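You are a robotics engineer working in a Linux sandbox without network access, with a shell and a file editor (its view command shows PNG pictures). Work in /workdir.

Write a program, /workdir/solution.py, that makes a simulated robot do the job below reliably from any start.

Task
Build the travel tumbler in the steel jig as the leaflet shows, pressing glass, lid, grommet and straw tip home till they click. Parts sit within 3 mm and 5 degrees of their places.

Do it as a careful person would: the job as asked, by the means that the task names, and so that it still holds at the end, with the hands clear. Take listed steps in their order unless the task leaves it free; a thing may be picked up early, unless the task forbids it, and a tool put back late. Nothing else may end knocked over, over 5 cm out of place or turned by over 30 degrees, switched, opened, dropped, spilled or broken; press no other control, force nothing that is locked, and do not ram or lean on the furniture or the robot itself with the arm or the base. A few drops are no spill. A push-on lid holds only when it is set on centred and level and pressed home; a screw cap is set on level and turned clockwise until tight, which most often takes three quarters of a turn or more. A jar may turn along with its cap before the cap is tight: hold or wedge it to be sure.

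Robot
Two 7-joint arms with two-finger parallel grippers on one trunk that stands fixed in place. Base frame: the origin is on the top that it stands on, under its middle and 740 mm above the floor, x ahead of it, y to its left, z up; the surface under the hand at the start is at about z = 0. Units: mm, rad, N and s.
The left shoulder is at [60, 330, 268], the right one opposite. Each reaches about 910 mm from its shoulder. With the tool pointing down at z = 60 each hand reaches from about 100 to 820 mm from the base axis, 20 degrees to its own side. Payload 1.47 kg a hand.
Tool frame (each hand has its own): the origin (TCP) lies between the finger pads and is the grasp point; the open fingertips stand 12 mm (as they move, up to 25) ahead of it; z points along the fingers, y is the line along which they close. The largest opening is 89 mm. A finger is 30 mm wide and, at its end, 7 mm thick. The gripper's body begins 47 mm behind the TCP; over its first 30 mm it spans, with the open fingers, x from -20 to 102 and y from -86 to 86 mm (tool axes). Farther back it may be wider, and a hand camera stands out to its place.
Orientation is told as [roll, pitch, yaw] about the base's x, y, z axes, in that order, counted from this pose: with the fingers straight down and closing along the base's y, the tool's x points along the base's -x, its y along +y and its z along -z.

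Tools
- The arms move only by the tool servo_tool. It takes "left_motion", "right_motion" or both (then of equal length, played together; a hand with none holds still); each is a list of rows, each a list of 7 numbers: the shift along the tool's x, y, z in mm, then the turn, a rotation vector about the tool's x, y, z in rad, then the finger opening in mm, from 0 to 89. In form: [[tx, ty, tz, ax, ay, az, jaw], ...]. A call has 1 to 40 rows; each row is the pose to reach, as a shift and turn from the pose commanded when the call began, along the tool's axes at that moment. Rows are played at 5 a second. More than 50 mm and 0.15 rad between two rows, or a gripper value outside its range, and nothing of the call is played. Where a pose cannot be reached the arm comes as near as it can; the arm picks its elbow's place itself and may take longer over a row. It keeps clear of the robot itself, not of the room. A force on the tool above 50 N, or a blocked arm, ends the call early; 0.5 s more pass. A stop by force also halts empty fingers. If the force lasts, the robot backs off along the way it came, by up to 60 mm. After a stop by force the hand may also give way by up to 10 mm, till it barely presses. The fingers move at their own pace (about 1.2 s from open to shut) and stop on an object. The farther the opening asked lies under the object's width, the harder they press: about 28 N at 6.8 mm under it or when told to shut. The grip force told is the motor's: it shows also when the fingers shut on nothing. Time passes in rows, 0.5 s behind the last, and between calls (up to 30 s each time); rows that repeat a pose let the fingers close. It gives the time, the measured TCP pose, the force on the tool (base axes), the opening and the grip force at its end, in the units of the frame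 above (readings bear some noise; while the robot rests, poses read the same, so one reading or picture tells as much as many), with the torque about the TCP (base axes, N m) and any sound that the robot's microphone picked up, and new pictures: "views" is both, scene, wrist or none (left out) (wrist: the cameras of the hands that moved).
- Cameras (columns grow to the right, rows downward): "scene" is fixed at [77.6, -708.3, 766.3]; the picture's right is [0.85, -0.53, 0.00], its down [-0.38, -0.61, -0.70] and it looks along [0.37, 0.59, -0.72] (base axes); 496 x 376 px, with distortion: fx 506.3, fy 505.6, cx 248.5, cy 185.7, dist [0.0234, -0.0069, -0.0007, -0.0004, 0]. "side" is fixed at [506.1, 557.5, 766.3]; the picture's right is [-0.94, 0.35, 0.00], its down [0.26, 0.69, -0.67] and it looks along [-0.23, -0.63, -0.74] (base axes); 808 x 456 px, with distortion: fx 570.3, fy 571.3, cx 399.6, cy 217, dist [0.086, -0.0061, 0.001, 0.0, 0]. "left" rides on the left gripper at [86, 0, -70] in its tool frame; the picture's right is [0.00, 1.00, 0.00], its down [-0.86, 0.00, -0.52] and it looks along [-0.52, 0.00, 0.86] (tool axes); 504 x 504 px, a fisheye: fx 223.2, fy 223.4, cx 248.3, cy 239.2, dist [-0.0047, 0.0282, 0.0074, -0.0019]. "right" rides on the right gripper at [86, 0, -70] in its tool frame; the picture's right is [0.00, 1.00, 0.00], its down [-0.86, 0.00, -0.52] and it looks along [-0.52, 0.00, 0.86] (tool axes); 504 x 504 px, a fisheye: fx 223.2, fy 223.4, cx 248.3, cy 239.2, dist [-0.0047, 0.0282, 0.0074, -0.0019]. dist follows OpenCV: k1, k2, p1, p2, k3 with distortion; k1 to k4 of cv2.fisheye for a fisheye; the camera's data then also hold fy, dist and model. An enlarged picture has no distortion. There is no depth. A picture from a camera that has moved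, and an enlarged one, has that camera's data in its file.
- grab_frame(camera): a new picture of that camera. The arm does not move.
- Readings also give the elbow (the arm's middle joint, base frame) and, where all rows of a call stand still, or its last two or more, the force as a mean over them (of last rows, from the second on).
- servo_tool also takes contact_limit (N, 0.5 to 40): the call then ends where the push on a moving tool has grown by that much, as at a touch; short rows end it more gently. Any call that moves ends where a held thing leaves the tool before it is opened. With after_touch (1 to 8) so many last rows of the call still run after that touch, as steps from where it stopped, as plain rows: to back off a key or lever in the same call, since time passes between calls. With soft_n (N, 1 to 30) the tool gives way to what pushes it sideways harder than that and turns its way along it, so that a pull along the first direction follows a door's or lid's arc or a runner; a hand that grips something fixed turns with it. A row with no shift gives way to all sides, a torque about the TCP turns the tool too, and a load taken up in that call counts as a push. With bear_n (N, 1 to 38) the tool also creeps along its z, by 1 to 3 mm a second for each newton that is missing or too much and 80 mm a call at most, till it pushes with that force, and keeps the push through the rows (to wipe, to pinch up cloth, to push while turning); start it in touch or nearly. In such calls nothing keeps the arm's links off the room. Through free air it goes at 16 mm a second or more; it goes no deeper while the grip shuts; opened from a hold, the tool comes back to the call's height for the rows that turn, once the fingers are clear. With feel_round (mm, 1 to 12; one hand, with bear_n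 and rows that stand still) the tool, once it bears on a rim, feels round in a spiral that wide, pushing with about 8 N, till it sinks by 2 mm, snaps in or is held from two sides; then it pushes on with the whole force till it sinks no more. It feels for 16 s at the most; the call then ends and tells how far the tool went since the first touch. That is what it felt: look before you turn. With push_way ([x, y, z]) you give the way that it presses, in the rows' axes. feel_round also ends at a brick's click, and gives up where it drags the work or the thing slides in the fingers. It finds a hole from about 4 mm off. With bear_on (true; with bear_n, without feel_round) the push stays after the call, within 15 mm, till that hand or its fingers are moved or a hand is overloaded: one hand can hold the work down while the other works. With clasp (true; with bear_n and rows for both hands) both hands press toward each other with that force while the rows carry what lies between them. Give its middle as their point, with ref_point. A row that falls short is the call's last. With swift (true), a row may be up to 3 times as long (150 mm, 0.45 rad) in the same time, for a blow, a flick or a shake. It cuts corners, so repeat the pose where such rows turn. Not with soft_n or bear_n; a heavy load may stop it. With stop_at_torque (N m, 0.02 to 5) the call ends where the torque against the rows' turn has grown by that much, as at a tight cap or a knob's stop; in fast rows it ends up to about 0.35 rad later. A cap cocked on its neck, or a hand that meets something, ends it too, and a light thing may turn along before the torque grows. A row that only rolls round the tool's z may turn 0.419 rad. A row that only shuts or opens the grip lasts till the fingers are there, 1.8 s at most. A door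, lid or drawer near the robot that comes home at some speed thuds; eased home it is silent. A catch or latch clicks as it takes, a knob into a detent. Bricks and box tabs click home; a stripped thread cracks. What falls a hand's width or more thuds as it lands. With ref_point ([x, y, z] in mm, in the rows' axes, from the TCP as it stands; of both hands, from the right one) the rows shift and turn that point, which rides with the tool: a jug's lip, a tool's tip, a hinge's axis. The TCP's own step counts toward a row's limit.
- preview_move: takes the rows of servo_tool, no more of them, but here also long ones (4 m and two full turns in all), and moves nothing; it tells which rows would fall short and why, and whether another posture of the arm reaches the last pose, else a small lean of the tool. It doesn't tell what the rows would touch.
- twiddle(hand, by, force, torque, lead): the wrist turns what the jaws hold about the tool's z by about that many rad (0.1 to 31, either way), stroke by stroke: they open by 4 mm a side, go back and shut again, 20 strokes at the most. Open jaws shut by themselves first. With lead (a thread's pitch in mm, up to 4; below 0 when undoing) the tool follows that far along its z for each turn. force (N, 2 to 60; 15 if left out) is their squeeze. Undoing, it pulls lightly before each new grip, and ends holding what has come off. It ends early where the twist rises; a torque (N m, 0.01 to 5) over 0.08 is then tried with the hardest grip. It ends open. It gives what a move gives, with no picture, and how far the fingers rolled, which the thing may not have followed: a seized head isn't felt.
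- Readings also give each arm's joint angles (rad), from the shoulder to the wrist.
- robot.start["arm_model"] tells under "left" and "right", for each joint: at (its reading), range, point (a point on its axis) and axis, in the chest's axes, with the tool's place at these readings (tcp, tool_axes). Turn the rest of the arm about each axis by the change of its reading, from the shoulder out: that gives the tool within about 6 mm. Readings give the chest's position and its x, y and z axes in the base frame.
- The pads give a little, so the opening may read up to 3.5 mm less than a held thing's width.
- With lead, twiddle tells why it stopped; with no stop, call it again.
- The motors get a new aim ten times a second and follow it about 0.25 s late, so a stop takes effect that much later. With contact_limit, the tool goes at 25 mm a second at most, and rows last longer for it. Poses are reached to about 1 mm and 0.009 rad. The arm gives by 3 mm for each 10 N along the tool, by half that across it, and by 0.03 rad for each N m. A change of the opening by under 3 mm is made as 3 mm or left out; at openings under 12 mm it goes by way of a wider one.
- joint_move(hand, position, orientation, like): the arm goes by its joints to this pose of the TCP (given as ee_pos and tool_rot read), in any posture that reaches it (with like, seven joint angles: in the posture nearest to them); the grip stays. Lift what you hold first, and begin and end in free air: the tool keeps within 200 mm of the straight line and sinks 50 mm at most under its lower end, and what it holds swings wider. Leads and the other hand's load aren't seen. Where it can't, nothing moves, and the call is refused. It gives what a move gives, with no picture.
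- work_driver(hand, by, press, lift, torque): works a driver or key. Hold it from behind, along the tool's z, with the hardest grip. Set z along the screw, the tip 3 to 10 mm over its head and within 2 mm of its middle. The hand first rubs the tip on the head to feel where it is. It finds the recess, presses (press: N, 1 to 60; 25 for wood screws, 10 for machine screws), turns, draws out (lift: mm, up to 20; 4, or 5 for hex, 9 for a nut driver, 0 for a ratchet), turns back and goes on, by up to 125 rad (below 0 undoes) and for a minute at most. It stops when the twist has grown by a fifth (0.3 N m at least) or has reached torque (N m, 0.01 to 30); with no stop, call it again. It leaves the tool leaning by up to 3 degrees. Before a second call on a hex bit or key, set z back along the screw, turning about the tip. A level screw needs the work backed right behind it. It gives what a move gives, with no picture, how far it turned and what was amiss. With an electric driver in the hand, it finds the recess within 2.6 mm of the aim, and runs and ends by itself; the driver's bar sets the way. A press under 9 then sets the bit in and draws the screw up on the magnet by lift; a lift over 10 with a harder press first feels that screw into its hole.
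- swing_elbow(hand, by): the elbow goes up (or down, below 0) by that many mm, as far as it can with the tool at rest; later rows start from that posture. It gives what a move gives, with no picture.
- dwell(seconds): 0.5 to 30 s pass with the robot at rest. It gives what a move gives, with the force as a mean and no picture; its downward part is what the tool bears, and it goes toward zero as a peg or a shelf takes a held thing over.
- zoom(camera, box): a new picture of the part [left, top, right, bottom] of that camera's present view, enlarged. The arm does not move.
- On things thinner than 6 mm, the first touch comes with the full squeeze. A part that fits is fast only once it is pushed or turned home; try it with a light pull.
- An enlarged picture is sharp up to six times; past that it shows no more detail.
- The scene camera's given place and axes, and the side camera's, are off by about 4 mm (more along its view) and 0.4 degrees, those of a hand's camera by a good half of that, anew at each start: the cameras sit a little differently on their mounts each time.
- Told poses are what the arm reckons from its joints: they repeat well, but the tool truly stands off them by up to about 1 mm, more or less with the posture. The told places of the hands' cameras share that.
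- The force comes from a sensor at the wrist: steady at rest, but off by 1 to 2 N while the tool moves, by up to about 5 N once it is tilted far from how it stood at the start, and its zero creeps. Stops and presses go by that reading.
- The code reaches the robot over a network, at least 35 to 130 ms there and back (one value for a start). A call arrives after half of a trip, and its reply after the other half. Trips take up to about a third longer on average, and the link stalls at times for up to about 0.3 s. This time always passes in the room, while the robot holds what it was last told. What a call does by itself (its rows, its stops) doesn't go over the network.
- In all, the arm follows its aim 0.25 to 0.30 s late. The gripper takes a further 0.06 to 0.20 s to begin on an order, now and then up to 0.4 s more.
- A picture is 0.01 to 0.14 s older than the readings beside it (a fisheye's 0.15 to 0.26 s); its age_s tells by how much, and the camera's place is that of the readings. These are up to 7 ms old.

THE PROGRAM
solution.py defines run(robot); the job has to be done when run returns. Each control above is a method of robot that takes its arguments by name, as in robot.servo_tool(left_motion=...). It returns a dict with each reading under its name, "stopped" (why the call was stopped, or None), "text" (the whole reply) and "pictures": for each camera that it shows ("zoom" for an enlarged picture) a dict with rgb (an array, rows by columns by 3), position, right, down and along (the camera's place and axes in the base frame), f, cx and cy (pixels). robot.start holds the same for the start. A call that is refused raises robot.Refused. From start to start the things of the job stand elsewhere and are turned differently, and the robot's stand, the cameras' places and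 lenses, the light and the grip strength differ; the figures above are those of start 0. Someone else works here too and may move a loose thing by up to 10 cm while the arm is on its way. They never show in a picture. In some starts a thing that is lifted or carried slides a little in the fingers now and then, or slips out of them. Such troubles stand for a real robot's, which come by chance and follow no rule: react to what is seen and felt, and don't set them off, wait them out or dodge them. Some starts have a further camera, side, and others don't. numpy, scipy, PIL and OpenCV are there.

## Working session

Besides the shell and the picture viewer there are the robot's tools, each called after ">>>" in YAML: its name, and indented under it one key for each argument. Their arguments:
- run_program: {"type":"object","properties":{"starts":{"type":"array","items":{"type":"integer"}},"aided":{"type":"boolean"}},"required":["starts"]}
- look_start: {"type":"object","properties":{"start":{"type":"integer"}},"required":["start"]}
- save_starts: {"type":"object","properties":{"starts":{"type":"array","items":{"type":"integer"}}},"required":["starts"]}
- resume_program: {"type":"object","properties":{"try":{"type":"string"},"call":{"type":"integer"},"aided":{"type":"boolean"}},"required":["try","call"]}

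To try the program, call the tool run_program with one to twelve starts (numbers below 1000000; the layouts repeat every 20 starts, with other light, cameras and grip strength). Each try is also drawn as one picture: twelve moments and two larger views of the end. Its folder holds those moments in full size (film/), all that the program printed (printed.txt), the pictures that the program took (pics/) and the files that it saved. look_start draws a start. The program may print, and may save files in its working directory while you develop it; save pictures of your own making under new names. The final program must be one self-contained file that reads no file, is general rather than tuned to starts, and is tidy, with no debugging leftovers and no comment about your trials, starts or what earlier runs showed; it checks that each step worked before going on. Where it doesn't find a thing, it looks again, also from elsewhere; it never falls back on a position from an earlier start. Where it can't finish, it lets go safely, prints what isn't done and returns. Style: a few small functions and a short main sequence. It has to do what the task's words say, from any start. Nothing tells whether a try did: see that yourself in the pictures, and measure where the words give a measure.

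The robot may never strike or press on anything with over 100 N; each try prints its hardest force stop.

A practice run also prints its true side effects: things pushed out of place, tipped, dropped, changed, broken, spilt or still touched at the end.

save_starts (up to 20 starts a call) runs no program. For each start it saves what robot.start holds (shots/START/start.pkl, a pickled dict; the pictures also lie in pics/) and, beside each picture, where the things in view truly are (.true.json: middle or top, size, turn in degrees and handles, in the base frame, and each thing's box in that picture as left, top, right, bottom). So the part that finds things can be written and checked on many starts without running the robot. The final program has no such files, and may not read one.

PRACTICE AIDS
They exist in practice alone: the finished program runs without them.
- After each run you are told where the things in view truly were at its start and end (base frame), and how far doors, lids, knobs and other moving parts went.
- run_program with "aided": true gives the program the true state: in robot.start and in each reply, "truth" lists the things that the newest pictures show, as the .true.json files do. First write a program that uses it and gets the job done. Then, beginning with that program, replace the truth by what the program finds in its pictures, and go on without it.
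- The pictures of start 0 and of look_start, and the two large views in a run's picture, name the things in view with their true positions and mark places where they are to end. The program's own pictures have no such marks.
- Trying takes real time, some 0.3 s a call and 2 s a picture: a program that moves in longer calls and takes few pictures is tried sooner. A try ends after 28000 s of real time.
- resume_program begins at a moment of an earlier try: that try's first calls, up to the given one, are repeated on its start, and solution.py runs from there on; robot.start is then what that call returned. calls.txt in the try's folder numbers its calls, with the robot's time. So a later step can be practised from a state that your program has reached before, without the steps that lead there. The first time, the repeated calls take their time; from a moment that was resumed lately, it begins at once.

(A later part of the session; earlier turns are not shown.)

```bash
cd /workdir && sed -n 1,420p solution.py
```

```text
"""Builds the travel tumbler in its steel jig, part by part, as the leaflet shows.

Each part is found in the hand cameras' pictures, measured by fitting its outline to the edges
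of an enlarged picture, measured again in the fingers, and then set down by touch.
Lengths are in mm, angles in rad, forces in N; places are in the robot's base frame.
"""
from contextlib import suppress
from dataclasses import dataclass, replace
from functools import lru_cache
from itertools import product

import cv2
import numpy as np
from scipy.optimize import least_squares
from scipy.spatial.transform import Rotation

UP = np.array([0.0, 0.0, 1.0])
RIGHT = np.array([0.0, -1.0, 0.0])
EYE = np.eye(3)
YAWS = np.arange(24) * np.pi / 12
TRAY_FLOOR = 5.0
LOOP_OFFSET = 38.8      # from the carry ring's middle to the middle of its loop
LEAFLET_WIDTH, LEAFLET_HEIGHT, LEAFLET_LEAN = 440.0, 270.0, 0.33
MAST = np.array([[x, y, 700.0] for x in (-60, 60) for y in (-60, 60)])
FOUND = 0.55            # least score of a part that counts as found
FAINT = 0.22            # least score of a place that is worth a closer look
SURE = 0.45             # least share of a part's edges that a picture has to confirm
BARRED = 1000.0         # awkwardness of a pose that cannot be taken


@dataclass(frozen=True)
class Part:
    name: str
    colour: str
    outline: tuple           # (radius, height) corners of its section, counted from its foot
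    top: tuple               # inner and outer radius of its top face
    seat: float = 0.0        # height of its foot in the finished tumbler
    grip_width: float = 0.0
    grip_depth: float = 0.0  # how far the fingertips reach down over its top
    pinch: float = 0.0       # for a part taken by its wall: from its middle to the middle between the fingers
    push_gap: float = 0.0    # opening with which the fingertips stand on its top
    least_depth: float = 2.8  # how far its foot has to be in before the fingers let go
    click: bool = False
    soft: bool = False
    loop: tuple = ()         # section of a loop on its side

    @property
    def height(self):
        return max(z for _, z in self.outline)

    @property
    def radius(self):
        return max(r for r, _ in self.outline)


JIG = Part("jig", "steel", ((0, 0), (54.6, 0), (54.6, 22), (32.1, 22), (30.1, 20), (30.1, 12), (0, 12)), (32.1, 54.6))
HOLDER = Part("straw holder", "tray", ((0, 0), (13, 0), (13, 25), (0, 25)), (0, 13))
BOOT = Part("boot", "teal",
            ((0, 0), (27, 0), (29.5, 2.9), (29.5, 27.4), (28.1, 28), (26.9, 26.6), (26.9, 4), (0, 4)), (26.9, 29.5),
            seat=12, grip_width=8, grip_depth=15, pinch=25.9, push_gap=50, least_depth=-3, soft=True)
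GLASS = Part("glass", "clear",
             ((0, 0), (24, 0), (26.5, 2.8), (26.5, 58.6), (24.2, 58.6), (24.2, 130), (22.4, 130), (22.4, 4), (0, 4)),
             (22.35, 24.25), seat=16, grip_width=48.5, grip_depth=38, push_gap=38, least_depth=10, click=True)
BAND = Part("cork band", "cork", ((25.8, 0), (28.5, 0.5), (28.5, 41.5), (25.8, 42), (24.8, 41), (24.8, 1)), (24.8, 28.5),
            seat=74, grip_width=56.9, grip_depth=26, push_gap=40, least_depth=25)
RING = Part("carry ring", "orange", ((25.8, 0), (28.5, 0.5), (28.5, 11.5), (25.8, 12), (24.8, 11), (24.8, 1)), (24.8, 28.5),
            seat=116, grip_width=8.5, grip_depth=7, pinch=24.2, push_gap=40,
            loop=((9.7, 0), (12.8, 0.3), (12.8, 11.5), (9.7, 12), (8.8, 11), (8.8, 1)))
LID = Part("lid", "black",
           ((8.45, 0), (20, 0), (22, 2), (22, 9), (27.5, 9.4), (27.5, 26), (26.5, 27), (9.5, 27), (8.45, 26)), (9.5, 26.5),
           seat=137, grip_width=54.9, grip_depth=19, least_depth=4, click=True)
GROMMET = Part("grommet", "white",
               ((4.55, 0), (7, 0), (8.2, 1.2), (8.2, 10), (12.45, 10), (12.45, 19), (6.4, 19), (4.55, 17)), (4.55, 12.45),
               seat=154, grip_width=24.9, grip_depth=11.5, click=True, soft=True)
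STRAW = Part("straw", "bore", ((0, 0), (4, 0), (4, 194.5), (3.3, 195), (0, 195)), (0, 3.3),
             seat=20, grip_width=8, grip_depth=34, least_depth=100)
TIP = Part("straw tip", "teal", ((4.2, 0), (7.5, 0), (7.5, 12), (4.5, 32), (2.95, 32), (2.95, 12), (4.2, 12)), (2.95, 6),
           seat=203, grip_width=15, grip_depth=30, least_depth=5, click=True)
STEPS = (BOOT, GLASS, BAND, RING, LID, GROMMET, STRAW, TIP)
SHARES = {"left": STEPS[:4], "right": STEPS[4:]}     # which hand has which parts on its tray
HOSTS = dict(zip(STEPS, (JIG, JIG, GLASS, GLASS, GLASS, LID, LID, STRAW)))     # what each part is centred on


def turn(rotation_vector):
    return Rotation.from_rotvec(rotation_vector).as_matrix()


def unit(v):
    return v / np.maximum(np.linalg.norm(v, axis=-1, keepdims=True), 1e-9)


def circle(n):
    a = (np.arange(n) + 0.5) * 2 * np.pi / n
    return np.stack([np.cos(a), np.sin(a), 0 * a], 1)


@lru_cache
def section_mask(outline):
    """The inside of a section, in tenths of a millimetre, a little short of its edges."""
    corners = (np.array(outline) * 10 + [0, 2]).round().astype(np.int32)
    solid = cv2.fillPoly(np.zeros(corners.max(0)[::-1] + 4, np.uint8), [corners], 1)
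    return cv2.erode(solid, np.ones((5, 5), np.uint8)) > 0


@dataclass(frozen=True)
class Body:
    """A part at a place: the middle of its foot, and its axes (z along it, x toward a loop)."""
    part: Part
    foot: np.ndarray
    axes: np.ndarray
    match: float = 0.0      # share of its edges that a picture confirmed

    def at(self, height):
        return self.foot + height * self.axes[:, 2]

    @property
    def top(self):
        return self.at(self.part.height)

    @property
    def middle(self):
        return self.at(self.part.height / 2)

    @property
    def tilt(self):
        return np.arccos(np.clip(unit(self.axes[:, 2])[2], -1, 1))

    @property
    def stands(self):
        """Whether it is upright on its tray or on the bench."""
        return self.tilt < 0.1 and self.foot[2] < TRAY_FLOOR + 6

    def moved(self, rotation, shift):
        return Body(self.part, rotation @ self.foot + shift, rotation @ self.axes, self.match)

    def shifted(self, shift):
        return self.moved(EYE, shift)

    def sections(self):
        yield np.array(self.part.outline, float), self.foot
        if self.part.loop:
            yield np.array(self.part.loop, float), self.foot + LOOP_OFFSET * self.axes[:, 0]

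    def hull(self, margin=0.0):
        """Points on circles round its foot and its top."""
        return np.vstack([foot + (circle(12) * (outline[:, 0].max() + margin) + z * UP) @ self.axes.T
                          for outline, foot in self.sections() for z in (-margin, self.part.height + margin)])

    def contains(self, points):
        inside = np.zeros(points.shape[:-1], bool)
        for outline, foot in self.sections():
            solid = section_mask(tuple(map(tuple, outline)))
            q = (points - foot) @ np.linalg.inv(self.axes).T
            r = np.clip(np.hypot(q[..., 0], q[..., 1]) * 10 + 0.5, 0, solid.shape[1] - 1).astype(int)
            inside |= solid[np.clip(q[..., 2] * 10 + 2.5, 0, solid.shape[0] - 1).astype(int), r]
        return inside

    def edges(self, eye, hiders=()):
        """Points and directions of the rims and flanks that can be seen from eye."""
        points, ways = [], []
        for outline, foot in self.sections():
            e = np.linalg.solve(self.axes, eye - foot)
            for (r, z), (r0, z0), (r1, z1) in zip(np.roll(outline, 1, 0), outline, np.roll(outline, -1, 0)):
                if r0 > 0 and (r0 - r) * (z1 - z0) > (z0 - z) * (r1 - r0):
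                    ring = circle(int(np.clip(3 * r0, 32, 80)))
                    points.append(foot + (ring * r0 + z0 * UP) @ self.axes.T)
                    ways.append(np.cross(UP, ring) @ self.axes.T)
                if z1 - z0 > 7:
                    cosine = (r0 + (r1 - r0) * (e[2] - z0) / (z1 - z0)) / max(np.hypot(e[0], e[1]), 1e-6)
                    for side in (-1, 1) if abs(cosine) < 1 else ():
                        a = np.arctan2(e[1], e[0]) + side * np.arccos(cosine)
                        ends = np.array([[r0, r0, z0], [r1, r1, z1]]) * [np.cos(a), np.sin(a), 1]
                        line = np.linspace(*ends, int(np.clip((z1 - z0) / 2, 8, 30)))[1:-1]
                        points.append(foot + line @ self.axes.T)
                        ways.append(np.tile(self.axes @ unit(ends[1] - ends[0]), (len(line), 1)))
        points, ways = np.vstack(points), np.vstack(ways)
        steps = np.r_[0.5, 1.0, np.arange(1.5, 40, 1.2), np.arange(40, 200, 2.5)]
        rays = points[:, None] + steps[:, None] * unit(eye - points)[:, None]
        near = steps < np.linalg.norm(eye - points, axis=1, keepdims=True) - 25
        hidden = np.any([(thing.contains(rays) & near).any(1) for thing in (self, *hiders)], 0)
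        return points[~hidden], ways[~hidden]


def standing(part, x, y, z, heading=0.0):
    return Body(part, np.array([x, y, z], float), turn(heading * UP))


class View:
    """A picture with its camera; fix is the correction (shift, turn) of the camera's told place."""

    def __init__(self, picture, fix=np.zeros(6), white=np.ones(3)):
        told = np.stack([picture["right"], picture["down"], picture["along"]], 1)
        self.eye = picture["position"] + told @ fix[:3]
        self.axes = told @ turn(fix[3:])
        self.focal = np.array([picture["f"], picture.get("fy", picture["f"])])
        self.middle = np.array([picture["cx"], picture["cy"]])
        self.fisheye = picture["dist"] if picture.get("model") == "fisheye" else None
        self.rgb = (picture["rgb"] / white).astype(np.float32)
        self.told = np.array(picture["position"]), told

    def pixels(self, points):
        q = (points - self.eye) @ self.axes
        if self.fisheye is None:
            return q[..., :2] / np.maximum(q[..., 2:], 1) * self.focal + self.middle
        r = np.maximum(np.linalg.norm(q[..., :2], axis=-1, keepdims=True), 1e-9)
        a = np.arctan2(r, q[..., 2:])
        bent = a * (1 + sum(k * np.minimum(a, 1.3) ** (2 * i + 2) for i, k in enumerate(self.fisheye)))
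        return q[..., :2] / r * bent * self.focal + self.middle

    def shows(self, uv):
        size = np.array(self.rgb.shape[1::-1])
        within = ((uv > 3) & (uv < size - 4)).all(-1)
        if self.fisheye is not None:
            within &= np.linalg.norm(uv - self.middle, axis=-1) < 0.48 * size[0]
        return within


def sample(image, uv):
    uv = np.asarray(uv, np.float32)
    return cv2.remap(image, uv[..., 0], uv[..., 1], cv2.INTER_LINEAR, borderMode=cv2.BORDER_REPLICATE)


def gradients(rgb, blur, seen=slice(None)):
    """Products xx, xy, yy of the colour gradients, in units of the picture's grain."""
    tone = cv2.GaussianBlur(np.sqrt(rgb + 8), (0, 0), blur)
    gx, gy = cv2.Sobel(tone, -1, 1, 0), cv2.Sobel(tone, -1, 0, 1)
    tensor = np.stack([(gx * gx).sum(2), (gx * gy).sum(2), (gy * gy).sum(2)], -1)
    return tensor / (np.median((tensor[..., 0] + tensor[..., 2])[seen]) + 0.02 / blur ** 2)


def edge_strength(tensor, normal):
    """How clearly an edge runs across the normal, from 0 to 1."""
    xx, xy, yy = tensor[..., 0], tensor[..., 1], tensor[..., 2]
    nx, ny = normal[..., 0], normal[..., 1]
    across = np.sqrt(np.maximum((xx - yy) * (nx * nx - ny * ny) + 4 * xy * nx * ny, 0))
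    return across / (across + 4)


def edge_terms(view, body, pivot, hiders):
    """Pixels of a body's edges, their normals, and how they move as it shifts and turns about pivot."""
    points, ways = body.edges(view.eye, hiders)
    shown = view.shows(view.pixels(points))
    points, ways = points[shown], ways[shown]
    uv = view.pixels(points)
    along = unit(view.pixels(points + 0.1 * ways) - uv)
    motions = [e + 0 * points for e in EYE] + [np.cross(e, points - pivot) for e in EYE]
    slopes = np.stack([(view.pixels(points + 0.01 * m) - uv) / 0.01 for m in motions], -1)
    return uv, along[:, ::-1] * [1, -1], slopes


def nudged(body, pivot, change):
    rotation = turn(change[3:])
    return body.moved(rotation, pivot - rotation @ pivot + change[:3])


def fit(view, guess, pivot, doubt, frame=EYE, hiders=()):
    """Fits a body to a picture's edges.

    doubt: how far the guess may be off (one sigma), as shifts along and turns about the frame's axes.
    """
    basis = np.kron(np.eye(2), frame) * doubt
    scale = view.focal[0] / np.linalg.norm(pivot - view.eye)
    state = np.zeros(6)

    def terms():
        change = basis @ state
        uv, normal, slopes = edge_terms(view, nudged(guess, pivot, change), pivot + change[:3], hiders)
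        return uv, normal, slopes @ basis

    for step, reach in ((1.0, None), (0.35, 1.4)):
        uv, normal, slopes = terms()
        if len(uv) < 20:
            return Body(guess.part, guess.foot, guess.axes)
        tensor = gradients(view.rgb, max(0.55 * step * scale, 1.0))
        state += best_on_grid(tensor, uv, normal, slopes / scale, scale, step, reach, state)
    tensor = gradients(view.rgb, max(0.1 * scale, 1.0))
    for width in (0.8, 0.6, 0.45, 0.35, 0.35):
        uv, normal, slopes = terms()
        if len(uv) < 20:
            return Body(guess.part, guess.foot, guess.axes)
        offset, strength = nearest_edges(tensor, uv, normal, max(width * scale, 1.5))
        rows = np.einsum("ni,nij->nj", normal, slopes) / scale
        weight = strength ** 2 / (1 + (offset / (0.5 * width * scale)) ** 2) * 60 / len(uv) / 0.12 ** 2
        state += np.linalg.solve(rows.T @ (rows * weight[:, None]) + np.eye(6),
                                 rows.T @ (weight * offset / scale) - state)
    body = nudged(guess, pivot, basis @ state)
    confirmed = (strength > 0.42) & (np.abs(offset) < max(0.25 * scale, 1.0))
    return Body(body.part, body.foot, body.axes, confirmed.mean())


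def best_on_grid(tensor, uv, normal, slopes, scale, step, reach, state):
    """The change of state, tried on a grid, that lays the most edge points on edges."""
    keep = slice(None, None, len(uv) // 150 + 1)
    uv, normal, slopes = uv[keep], normal[keep], slopes[keep]
    seen = np.einsum("ni,nij->nj", normal, slopes)
    effects, ways = np.linalg.eigh(seen.T @ seen / len(seen))
    ticks = []
    for effect in np.sqrt(np.maximum(effects, 1e-12)) * 1.4:
        n = min(int(min(2.5 * effect, reach or np.inf) / step), 12)
        ticks.append(np.arange(-n, n + 1) * step / effect)
    trials = np.stack(np.meshgrid(*ticks), -1).reshape(-1, 6) @ ways.T
    cost = ((trials + state) ** 2).sum(1)
    trials = trials[np.argsort(cost)[:20000]]
    spots = uv + np.einsum("nij,kj->kni", slopes, trials) * scale
    score = edge_strength(sample(tensor, spots), normal).mean(1)
    return trials[np.argmax(score - 0.004 * ((trials + state) ** 2).sum(1))]


def nearest_edges(tensor, uv, normal, width):
    """For each point, how far along its normal the best nearby edge lies, and that edge's strength."""
    ticks = np.linspace(-1.5 * width, 1.5 * width, 25)
    profile = edge_strength(sample(tensor, uv[:, None] + ticks[:, None] * normal[:, None]), normal[:, None])
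    before, here, after = profile[:, :-2], profile[:, 1:-1], profile[:, 2:]
    peaks = here * ((here >= before) & (here > after))
    best = np.arange(len(uv)), np.argmax(peaks * np.exp(-0.5 * (ticks[1:-1] / width) ** 2), 1)
    curve = np.maximum(2 * here[best] - before[best] - after[best], 1e-6)
    between = np.clip((after[best] - before[best]) / (2 * curve), -0.5, 0.5)
    return ticks[1:-1][best[1]] + between * (ticks[1] - ticks[0]), peaks[best]


def likeness(rgb, colour):
    """How much each pixel of a plan looks like a colour, from 0 to 1."""
    tone = np.log(cv2.GaussianBlur(rgb, (0, 0), 0.7) + 4)
    red, blue, light = tone[..., 0] - tone[..., 1], tone[..., 2] - tone[..., 1], tone.mean(2)

    def over(value, limit, soft=0.05):
        return np.clip(0.5 + (value - limit) / (2 * soft), 0, 1)

    if colour == "teal":
        return over(-red, 0.48, 0.12) * over(blue, -0.16)
    if colour == "tray":
        return over(red, 0.35, 0.1) * over(blue, -0.17)
    if colour == "cork":
        return over(red, 0.14) * over(-red, -0.48) * over(-blue, 0.14)
    if colour == "orange":
        return over(red, 0.48) * over(-blue, 0.22, 0.08)
    if colour in ("clear", "bore"):
        size, depth = (5, 0.1) if colour == "clear" else (11, 0.6)
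        return over(cv2.morphologyEx(light, cv2.MORPH_BLACKHAT, np.ones((size, size))), depth, 0.8 * depth)
    grey = over(red, -0.13) * over(-red, -0.25) * over(blue, -0.13)
    usual = np.median(light[light > 2.5])
    return grey * (over(usual - light, -0.3, 0.2) if colour == "black" else over(light - usual, 0.1, 0.15))


class Plan:
    """A grid on the bench, onto which views are laid at any height."""

    def __init__(self, middle, half_x, half_y, step):
        self.middle, self.step = middle * [1, 1, 0], step
        grid = np.mgrid[-half_x:half_x:step, -half_y:half_y:step, 0:1][..., 0]
        self.points = (np.moveaxis(grid, 0, -1) + self.middle).astype(np.float32)

    def lay(self, view, z):
        uv = view.pixels(self.points + z * UP)
        return sample(cv2.GaussianBlur(view.rgb, (0, 0), 0.6), uv), view.shows(uv)

    def round_mean(self, image, inner, outer, wave=np.ones_like):
        """The mean over a ring about each point, weighted by a wave of twice the angle."""
        size = int(outer / self.step) + 2
        x, y = np.mgrid[-size:size + 1, -size:size + 1]
        r = np.hypot(x, y)
        ring = np.clip(r - inner / self.step + 0.5, 0, 1) * np.clip(outer / self.step - r + 0.5, 0, 1)
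        return cv2.filter2D(image.astype(np.float32), -1, ring / ring.sum() * wave(2 * np.arctan2(y, x)))

    def edges(self, view, z):
        """Edge strength at a height, times the cosine and the sine of twice the edge's direction."""
        rgb, seen = self.lay(view, z)
        tensor = gradients(rgb, 0.8, seen if seen.any() else ~seen)
        field = np.array([tensor[..., 2] - tensor[..., 0], 2 * tensor[..., 1]])
        size = np.linalg.norm(field, axis=0) + 1e-6
        return field / (size + 4 * np.sqrt(size))

    def colour(self, view, colour, z):
        rgb, seen = self.lay(view, z)
        return likeness(rgb, colour) * seen

    def face_score(self, view, colour, z, inner, outer):
        """How well a ring of a colour, with other colours round it, shows about each point."""
        shade = self.colour(view, colour, z)
        return self.round_mean(shade, inner, outer) - 0.7 * self.round_mean(shade, outer + 3, outer + 10)

    def rim_score(self, view, z, *radii):
        field = self.edges(view, z)
        return np.mean([self.round_mean(field[0], r - 0.8, r + 0.8, np.cos)
                        + self.round_mean(field[1], r - 0.8, r + 0.8, np.sin) for r in radii], 0)

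    def rod_score(self, view, z):
        """How well flanks that run away from the camera's foot point show near each point."""
        field, away = self.edges(view, z), 2 * bearing(np.moveaxis(self.points - view.eye, -1, 0))
        return self.round_mean(-field[0] * np.cos(away) - field[1] * np.sin(away), 0, 6)

    def score(self, view, part):
        """How much a view speaks for the part standing at each point, from 0 to about 1."""
        top = part.height + TRAY_FLOOR * (part is not JIG)
        if part is TIP:
            return np.mean([self.face_score(view, part.colour, z, 0, 6) for z in (12, 22, 32)], 0)
        face = self.face_score(view, part.colour, top, *part.top)
        if part is GLASS:
            return face + self.face_score(view, part.colour, TRAY_FLOOR + 58, 24.25, 26.5)
        if part is STRAW:
            rod = np.mean([self.rod_score(view, z) for z in range(50, 200, 35)], 0)
            return 0.4 * cv2.dilate(face, np.ones((7, 7))) + rod
        return 0.6 * (face + self.rim_score(view, top, *part.top))

    def likeliest(self, views, part, taken=()):
        """The best place for a part, clear of the bodies that have taken theirs, and its score."""
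        seen = [self.lay(view, part.height)[1] for view in views]
        scores = [cv2.dilate(self.score(view, part), np.ones((3, 3))) * shown for view, shown in zip(views, seen)]
        total = cv2.GaussianBlur(sum(np.sqrt(np.maximum(s, 0)) for s in scores) / np.maximum(sum(seen), 1.3), (0, 0), 1)
        for body in taken:
            total[np.linalg.norm((self.points - body.foot)[..., :2], axis=-1) < body.part.radius] = 0
        best = np.unravel_index(np.argmax(total), total.shape)
        return self.points[best].astype(float), total[best] ** 2

    def share(self, views, colour):
        """How much of a colour the views that see each point show there."""
        seen = sum(self.lay(view, 0)[1] for view in views)
        return (sum(self.colour(view, colour, 0) for view in views) / np.maximum(seen, 1)).astype(np.float32)
```

```bash
cd /workdir && sed -n 420,850p solution.py
```

```text
def loop_heading(views, place):
    """Which way the loop of the carry ring at a place points."""
    plan, ways = Plan(place, 70, 70, 1.0), circle(180)
    score = sum(plan.round_mean(plan.colour(view, RING.colour, TRAY_FLOOR + RING.height), 8.5, 12.7) for view in views)
    return bearing(ways[np.argmax(sample(score, 70 + LOOP_OFFSET * ways[None, :, 1::-1]))])


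def border_distance(view, colour, place):
    """How far each pixel lies outside a colour, in mm at a place; below zero inside it."""
    inside = likeness(view.rgb, colour) > 0.5
    out, deep = (cv2.distanceTransform(np.uint8(mask), cv2.DIST_L2, 3) for mask in (~inside, inside))
    return np.clip(out - deep, -999, 999) * np.float32(np.linalg.norm(place - view.eye) / view.focal[0])


def fill_colour(views, part, place):
    """The pose near a place, found by random search, in which a part best fills its colour in all views."""
    borders, model = [border_distance(view, part.colour, place) for view in views], standing(part, 0, 0, -part.height / 2)
    points = np.vstack([foot + r * circle(16) + z * UP for outline, foot in model.sections() for r, z in outline])

    def misfit(states):
        spots, total = states[:, None, :3] + points @ turn(states[:, 3:]).swapaxes(1, 2), 0
        for view, border in zip(views, borders):
            uv = view.pixels(spots)
            stray = sample(border, uv)
            outmost = np.take_along_axis(stray, (uv @ circle(16)[:, :2].T).argmax(1), 1)
            total += np.log1p(np.maximum(stray, 0)).mean(1) + 0.5 * np.log1p(np.abs(outmost)).mean(1)
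        return total

    dice = np.random.default_rng(0)
    states = np.c_[np.tile(place, (200, 1)), Rotation.random(200, random_state=dice).as_rotvec()]
    for spreads in np.geomspace(1, 0.03, 120).reshape(6, -1):
        costs = misfit(states)
        for spread in spreads:
            trials = states + spread * dice.normal(size=states.shape) * [10, 10, 10, 0.4, 0.4, 0.4]
            new = misfit(trials)
            states, costs = np.where((new < costs)[:, None], trials, states), np.minimum(new, costs)
        states = states[np.argsort(costs)[:100].repeat(2)]
    return model.moved(turn(states[0, 3:]), states[0, :3])


def fit_any_way(views, upright, hiders):
    """The pose of a part that stands as guessed, or else lies or leans near there."""
    rough, results = fill_colour(views, upright.part, upright.middle), []
    for body in upright, rough, Body(rough.part, rough.top, rough.axes * [1, -1, -1]):
        matches = []
        for view, shift in zip(2 * views, (3, 2, 1.5, 1.5, 1.5, 1.5)):
            body = fit(view, body, body.middle, [shift] * 3 + [min(0.12, 4 / body.part.height)] * 3, hiders=hiders)
            matches.append(body.match)
        results.append(replace(body, match=np.mean(matches[-3:])))
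    return max(results, key=lambda body: body.match + 0.05 * body.axes[2, 2])


def find_trays(plan, views):
    """The middles of the two red trays, the left one first."""
    red = cv2.GaussianBlur(plan.share(views, "tray"), (0, 0), 70 / plan.step, borderType=cv2.BORDER_CONSTANT)
    middles = []
    for _ in range(2):
        middles.append(plan.points[np.unravel_index(np.argmax(red), red.shape)].astype(float))
        red[np.linalg.norm(plan.points - middles[-1], axis=-1) < 230] = 0
    return sorted(middles, key=lambda middle: -middle[1])


def find_leaflet(plan, views):
    """The two ends of the leaflet's front foot edge, the right one first, or None."""
    paper = cv2.morphologyEx(np.uint8(plan.share(views, "white") > 0.6), cv2.MORPH_CLOSE, np.ones((3, 3)))
    _, labels, sizes, _ = cv2.connectedComponentsWithStats(paper)
    if len(sizes) < 2 or sizes[1:, cv2.CC_STAT_AREA].max() * plan.step ** 2 < 15000:
        return None
    sheet = labels == 1 + np.argmax(sizes[1:, cv2.CC_STAT_AREA])
    columns = np.flatnonzero(sheet.any(0))
    front = plan.points[sheet.argmax(0)[columns], columns].astype(float)
    lines = [(front[i], unit(front[j] - front[i])) for i in range(0, len(front), 8) for j in range(i + 24, len(front), 8)]
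    on_edge = max((np.abs(np.cross(front - start, way)[:, 2]) < 5 for start, way in lines), key=np.sum)
    return front[on_edge][[0, -1]]


class Trouble(Exception):
    """A step did not work."""


def wrapped(angle):
    return (angle + np.pi) % (2 * np.pi) - np.pi


def bearing(v):
    return np.arctan2(v[1], v[0])


def rotation_vector(rotation):
    return Rotation.from_matrix(rotation).as_rotvec()


def pointing_down(yaw, lean=0.0):
    return turn(yaw * UP) @ turn([0, lean, 0]) @ np.diag([-1.0, 1.0, -1.0])


def fingertips(gap):
    """How far the fingertips stand ahead of the grasp point."""
    return np.interp(gap, [0, 8, 25, 48, 58, 70, 89], [24.5, 25.2, 25.2, 23.3, 21.6, 18.6, 12.4])


@dataclass(frozen=True)
class Pose:
    place: np.ndarray
    axes: np.ndarray

    @property
    def yaw(self):
        return bearing(self.axes[:, 1]) - np.pi / 2

    def shifted(self, shift):
        return Pose(self.place + shift, self.axes)

    def at_height(self, z):
        return self.shifted((z - self.place[2]) * UP)

    def to_base(self, body):
        return body.moved(self.axes, self.place)

    def to_tool(self, body):
        return body.moved(self.axes.T, -self.axes.T @ self.place)


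@dataclass(frozen=True)
class Fingers:
    """The two fingers, as things that hide edges from the hand's camera."""
    pose: Pose
    gap: float

    def contains(self, points):
        x, y, z = np.moveaxis((points - self.pose.place) @ self.pose.axes, -1, 0)
        outside, back = np.abs(y) - self.gap / 2, fingertips(self.gap) - z
        return (np.abs(x) < 16.5) & (back > -1.5) & (outside > -1.2) & (outside < 9 + 0.35 * back)


class Link:
    """The robot, its newest readings, and how many joints were heard to click and not to come apart again."""

    def __init__(self, robot):
        self.robot, self.readings = robot, robot.start
        self.clicks = 0

    def call(self, control, **arguments):
        try:
            reply = getattr(self.robot, control)(**arguments)
        except self.robot.Refused as refusal:
            raise Trouble(refusal) from None
        heard = " ".join(line for line in reply["text"].splitlines() if line.startswith("heard"))
        self.clicks += heard.count("snap") - heard.count("pop")
        return reply

    def servo(self, **order):
        self.readings = self.call("servo_tool", **order)
        return self.readings["stopped"]


class Hand:
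    """One arm with its gripper and camera."""

    def __init__(self, link, name, side):
        self.link, self.name, self.side = link, name, side
        self.shoulder = np.array([60.0, 330.0 * side, 268.0])
        self.easy_yaw = side * np.pi / 2
        self.aim, self.jaw = self.pose, 89.0
        self.held, self.taken_at = None, None
        self.fix = np.zeros(6)
        self.first_picture, self.first_pose = link.readings["pictures"][name], self.pose
        housing = np.median(self.first_picture["rgb"][420:470, 170:330], axis=(0, 1))
        self.white = housing / housing.mean()

    def reading(self, what):
        return np.array(self.link.readings[f"{self.name}_{what}"], float)

    @property
    def pose(self):
        turned = Rotation.from_euler("xyz", self.reading("tool_rot")).as_matrix()
        return Pose(self.reading("ee_pos"), turned @ pointing_down(0))

    @property
    def force(self):
        return self.reading("ft_force")

    @property
    def gap(self):
        return float(self.reading("finger_gap"))

    @property
    def empty(self):
        return self.gap < self.jaw + 0.8

    def play(self, poses, **options):
        """Plays poses as rows; tells why they were stopped, if they were."""
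        if self.reading("elbow")[2] < self.shoulder[2]:
            self.link.call("swing_elbow", hand=self.name, by=200)
        back = self.aim.axes.T
        rows = [[*back @ (p.place - self.aim.place), *rotation_vector(back @ p.axes), self.jaw] for p in poses]
        stopped = self.link.servo(**{f"{self.name}_motion": np.array(rows).tolist()}, **options)
        pose, self.aim = self.pose, poses[-1]
        if stopped or np.abs(self.force).max() < 3:
            unloaded = pose.place - self.force * [0.15, 0.15, 0.3] * bool(stopped)
            trust = 1 if stopped or np.linalg.norm(unloaded - self.aim.place) > 1.5 else 0.5
            astray = np.linalg.norm(rotation_vector(self.aim.axes.T @ pose.axes)) > 0.016
            self.aim = Pose(self.aim.place + trust * (unloaded - self.aim.place), pose.axes if astray else self.aim.axes)
        if self.held and (self.empty or "left the" in (stopped or "")):
            lost, self.held = self.held, None
            raise Trouble(f"the {lost.part.name} slipped out of the fingers")
        return stopped

    def unwound(self, pose, twist=np.pi):
        """A pose's yaw, in the turn that is nearest to twist from the arm's own direction."""
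        usual = bearing(pose.place - self.shoulder) + twist
        return usual + wrapped(pose.yaw - usual)

    def way(self, start, goal, shares):
        """Poses between two, turning the way round that the wrist's range allows."""
        yaws = self.unwound(start, np.pi + self.side * self.reading("joint angles")[6]), self.unwound(goal)
        tilts = [rotation_vector(pointing_down(p.yaw).T @ p.axes) for p in (start, goal)]
        return [Pose(start.place + s * (goal.place - start.place),
                     pointing_down(yaws[0] + s * (yaws[1] - yaws[0])) @ turn(tilts[0] + s * (tilts[1] - tilts[0])))
                for s in shares]

    def move(self, goal, step=35.0, **options):
        """Goes straight to a pose; tells whether a touch stopped it."""
        coarse = self.way(self.aim, goal, np.linspace(0, 1, 9))
        swing = sum(np.linalg.norm(rotation_vector(a.axes.T @ b.axes)) for a, b in zip(coarse, coarse[1:]))
        n = int(max(np.linalg.norm(goal.place - self.aim.place) / step, swing / 0.13)) + 1
        poses = self.way(self.aim, goal, np.arange(1, n + 1) / n) + [goal]
        calls = np.array_split(poses, max(int(swing / 2.8), len(poses) // 40) + 1)
        for rows in calls:
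            stopped = self.play(list(rows), **options)
            if stopped:
                return self.move(goal, step, **options) if "left the" in stopped else True
        return False

    def go(self, goal, step=35.0):
        if self.move(goal, step) or np.linalg.norm(self.pose.place - goal.place) > 8:
            raise Trouble(f"the {self.name} arm did not get where it was sent")

    def feel(self, goal, step=3.0, limit=3.0):
        return self.move(goal, step, contact_limit=limit)

    def nudge(self, shift):
        return self.play([self.aim.shifted(shift)] * 2)

    def set_jaw(self, opening):
        self.jaw = float(np.clip(opening, 0, 89))
        self.play([self.aim] * 3)

    def camera(self):
        """The hand camera's data for the pose that the hand now has."""
        rotation = self.pose.axes @ self.first_pose.axes.T
        data = dict(self.first_picture)
        data.update({key: rotation @ data[key] for key in ("right", "down", "along")})
        data["position"] = self.pose.place + rotation @ (data["position"] - self.first_pose.place)
        return data

    def wide_view(self):
        return View(self.link.call("grab_frame", camera=self.name)["pictures"][self.name], self.fix, self.white)

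    def close_view(self, *points):
        """An enlarged picture that takes in the points."""
        wide = View(self.camera(), self.fix)
        uv = wide.pixels(np.vstack(points))
        low, high = uv.min(0), uv.max(0)
        size = np.array(wide.rgb.shape[1::-1])
        half = np.clip((high - low).max() / 2, size[0] / 12, size[0] / 3)
        middle = np.clip((low + high) / 2, half, size - half)
        box = np.r_[middle - half, middle + half].astype(int).tolist()
        return View(self.link.call("zoom", camera=self.name, box=box)["pictures"]["zoom"], self.fix, self.white)


def hand_spheres(gap):
    """The hand and wrist as spheres (x, y, z, radius) in the tool frame."""
    fingers = [(x, side * (gap / 2 + out), z, r) for side in (-1, 1) for x, out, z, r in (
        (-10, 4, fingertips(gap) - 5, 5), (10, 4, fingertips(gap) - 5, 5), (0, 8, -12, 16), (0, 44 - gap / 4, -50, 21))]
    return np.array(fingers + [(0, 0, -72, 26), (82, 0, -72, 26), (45, 0, -95, 26)]
                    + [(0, 0, -z, 48) for z in range(120, 320, 40)])


def outside(*distances):
    """The distance to a solid from the distances to its faces; below zero inside it."""
    return np.linalg.norm(np.maximum(distances, 0), axis=0) + np.minimum(np.max(distances, 0), 0)


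def apart(a, b):
    return np.linalg.norm((a - b)[..., :2], axis=-1)


class Cell:
    """The two hands, and where each thing on the bench was last seen."""

    def __init__(self, robot):
        self.link = Link(robot)
        self.hands = Hand(self.link, "left", 1), Hand(self.link, "right", -1)
        self.things = {}
        self.leaflet = None
        self.trays = {}
        self.built = []

    def tumbler(self):
        return [self.things[part] for part in (JIG, *self.built)]

    def others(self, part):
        return [body for body in self.things.values() if body.part is not part]

    def mouth(self, part):
        """Where a part's foot first meets the tumbler."""
        return np.r_[self.things[HOSTS[part]].top[:2], max(body.top[2] for body in self.tumbler())]

    def is_on(self, part):
        body = self.things.get(part)
        return body is not None and apart(body.middle, self.things[JIG].foot) < 8 and body.tilt < 0.25

    def clicked(self, part):
        return self.link.clicks >= sum(step.click for step in STEPS[:STEPS.index(part) + 1])

    def clearance(self, pose, gap, held=None, ignore=()):
        """The least distance from the hand, and what it holds or may have let slide, to the things on the bench."""
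        spheres = hand_spheres(gap)
        if held:
            hull = np.vstack([held.hull(), held.hull() - (held.part.grip_depth - 5) * held.axes[:, 2]])
            spheres = np.vstack([spheres, np.pad(hull, ((0, 0), (0, 1)))])
        points = pose.place + spheres[:, :3] @ pose.axes.T
        hulls = [body.hull() for part, body in self.things.items() if part not in ignore]
        gaps = []
        for hull in [MAST] + hulls:
            middle = (hull.max(0) + hull.min(0)) / 2
            gaps.append(outside(apart(points, middle) - apart(hull, middle).max(), points[:, 2] - hull[:, 2].max()))
        if self.leaflet is not None:
            right, left = self.leaflet
            along, offsets = unit(left - right), points - (left + right) / 2
            ahead = offsets @ (np.cross(UP, along) * np.cos(LEAFLET_LEAN) + UP * np.sin(LEAFLET_LEAN)) + 8
            gaps.append(outside(ahead, np.abs(offsets @ along) - LEAFLET_WIDTH / 2, points[:, 2] - LEAFLET_HEIGHT))
        return (np.min(gaps, 0) - spheres[:, 3]).min()

    def awkwardness(self, hand, pose, gap, ignore=()):
        """How bad a pose is: near to things, near to the arm's own base or to the wrist's stop, or leaning."""
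        room, lean = self.clearance(pose, gap, ignore=ignore), np.linalg.norm(pose.axes[:2, 2])
        wrist = apart(pose.place - 247 * pose.axes[:, 2], hand.shoulder)
        twist = abs(hand.unwound(pose) - bearing(pose.place - hand.shoulder) - np.pi)
        return (2 * max(22 - room, 0) + 1.5 * max(208 - wrist, 0) + 200 * max(twist - 2.45, 0)
                + 6 * abs(wrapped(pose.yaw - hand.easy_yaw)) + 120 * lean
                + BARRED * (room < -3 or twist > 2.9 or not 340 * lean < wrist < 700))

    def travel(self, hand, goal):
        """Goes up, across and down to a pose, no higher than it takes to keep clear."""
        start, ignore = hand.aim, (hand.held.part,) if hand.held else ()
        for z in np.arange(max(start.place[2], min(goal.place[2], 280)), 600, 12):
            over = goal.at_height(max(z, goal.place[2]))
            way = hand.way(start.at_height(z), over, np.linspace(0, 1, 25))
            if z > 420 or min(self.clearance(pose, hand.jaw, hand.held, ignore) for pose in way) > 18:
                break
        if z > start.place[2] + 2:
            hand.go(start.at_height(z), 25)
        hand.go(over)
        if z > goal.place[2] + 0.3 and hand.feel(goal, 5, 6):
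            hand.nudge(20 * UP)
            raise Trouble("the hand met something on its way down")


def lookout(hand, x, y):
    """A pose high above a place, or as near to it as the arm reaches."""
    z, reach = (420, 530) if hand.held else (330, 590)
    way = np.array([max(x, 180), y, 0]) - hand.shoulder * [1, 1, 0]
    place = hand.shoulder + unit(way) * np.clip(np.linalg.norm(way), 230, reach)
    return Pose(place, pointing_down(hand.easy_yaw)).at_height(z)


def park(cell, hand):
    cell.travel(hand, lookout(hand, 350, 480 * hand.side))


def survey(cell):
    """Finds the leaflet, the jig and the trays from high above."""
    views = [View(hand.first_picture, hand.fix, hand.white) for hand in cell.hands]
    plan = Plan(np.array([400.0, 0, 0]), 260, 600, 2.0)
    for hand in cell.hands:
        hand.go(hand.aim.at_height(max(330, hand.aim.place[2])))
    for x, y in (350, 250), (300, 220), (400, 300):
        for hand in sorted(cell.hands, key=lambda hand: -hand.side * hand.aim.place[1]):
            hand.go(lookout(hand, x, y * hand.side))
        views += [hand.wide_view() for hand in cell.hands]
        place, score = plan.likeliest(views, JIG)
        if score > FOUND:
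            cell.things[JIG] = standing(JIG, *place)
            cell.leaflet = find_leaflet(plan, views)
            cell.trays = dict(zip(cell.hands, find_trays(plan, views)))
            return
    raise Trouble("the jig is not to be seen")


def search(cell, hand, middle, parts, least=FOUND):
    """Looks for upright parts round a place, from two sides; gives those that it found."""
    plan, views, found = Plan(middle, 140, 140, 1.0), [], {}
    for ahead, outward in (0, 66), (80, -44):
        cell.travel(hand, lookout(hand, np.clip(middle[0] - 40, 290, 380) + ahead, middle[1] + hand.side * outward))
        views.append(hand.close_view(plan.middle + 135 * circle(12), plan.middle + 110 * circle(12) + 150 * UP))
    for part in parts:
        place, score = plan.likeliest(views, part, () if part is JIG else cell.others(part))
        if score > least:
            heading = loop_heading(views, place) if part.loop else 0.0
            found[part] = standing(part, *place[:2], 0 if part is JIG else TRAY_FLOOR, heading)
    return found


def follow_jig(cell, hand):
    """Looks for the jig anew; tells whether it has been moved, with all that is in it."""
    before = cell.things[JIG].foot
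    for aside in 0, 70, -70:
        for jig in search(cell, hand, before + aside * RIGHT, [JIG]).values():
            if apart(jig.foot, before) < 5:
                return False
            for part in [part for part in cell.things if cell.is_on(part)]:
                cell.things[part] = cell.things[part].shifted((jig.foot - before) * [1, 1, 0])
            return True
    raise Trouble("the jig is not to be seen")


def examine(cell, hand, upright):
    """Looks at a part's likely place from three sides; gives its pose, whichever way it lies, or None."""
    away, views = bearing(upright.foot - cell.things[JIG].foot + 10 * hand.side * -RIGHT), []
    for angle in -1.3, 0, 1.3:
        camera = upright.foot + 140 * turn((away + angle) * UP)[:, 0]
        cell.travel(hand, lookout(hand, camera[0], camera[1] + 86 * hand.side))
        views.append(hand.close_view(upright.hull(50 - upright.part.radius / 2)))
    seen = fit_any_way(views, upright, [body for body in cell.others(upright.part) if body.part is not JIG])
    return seen if seen.match > FOUND else None


def locate(cell, hand, part, near, closely):
```

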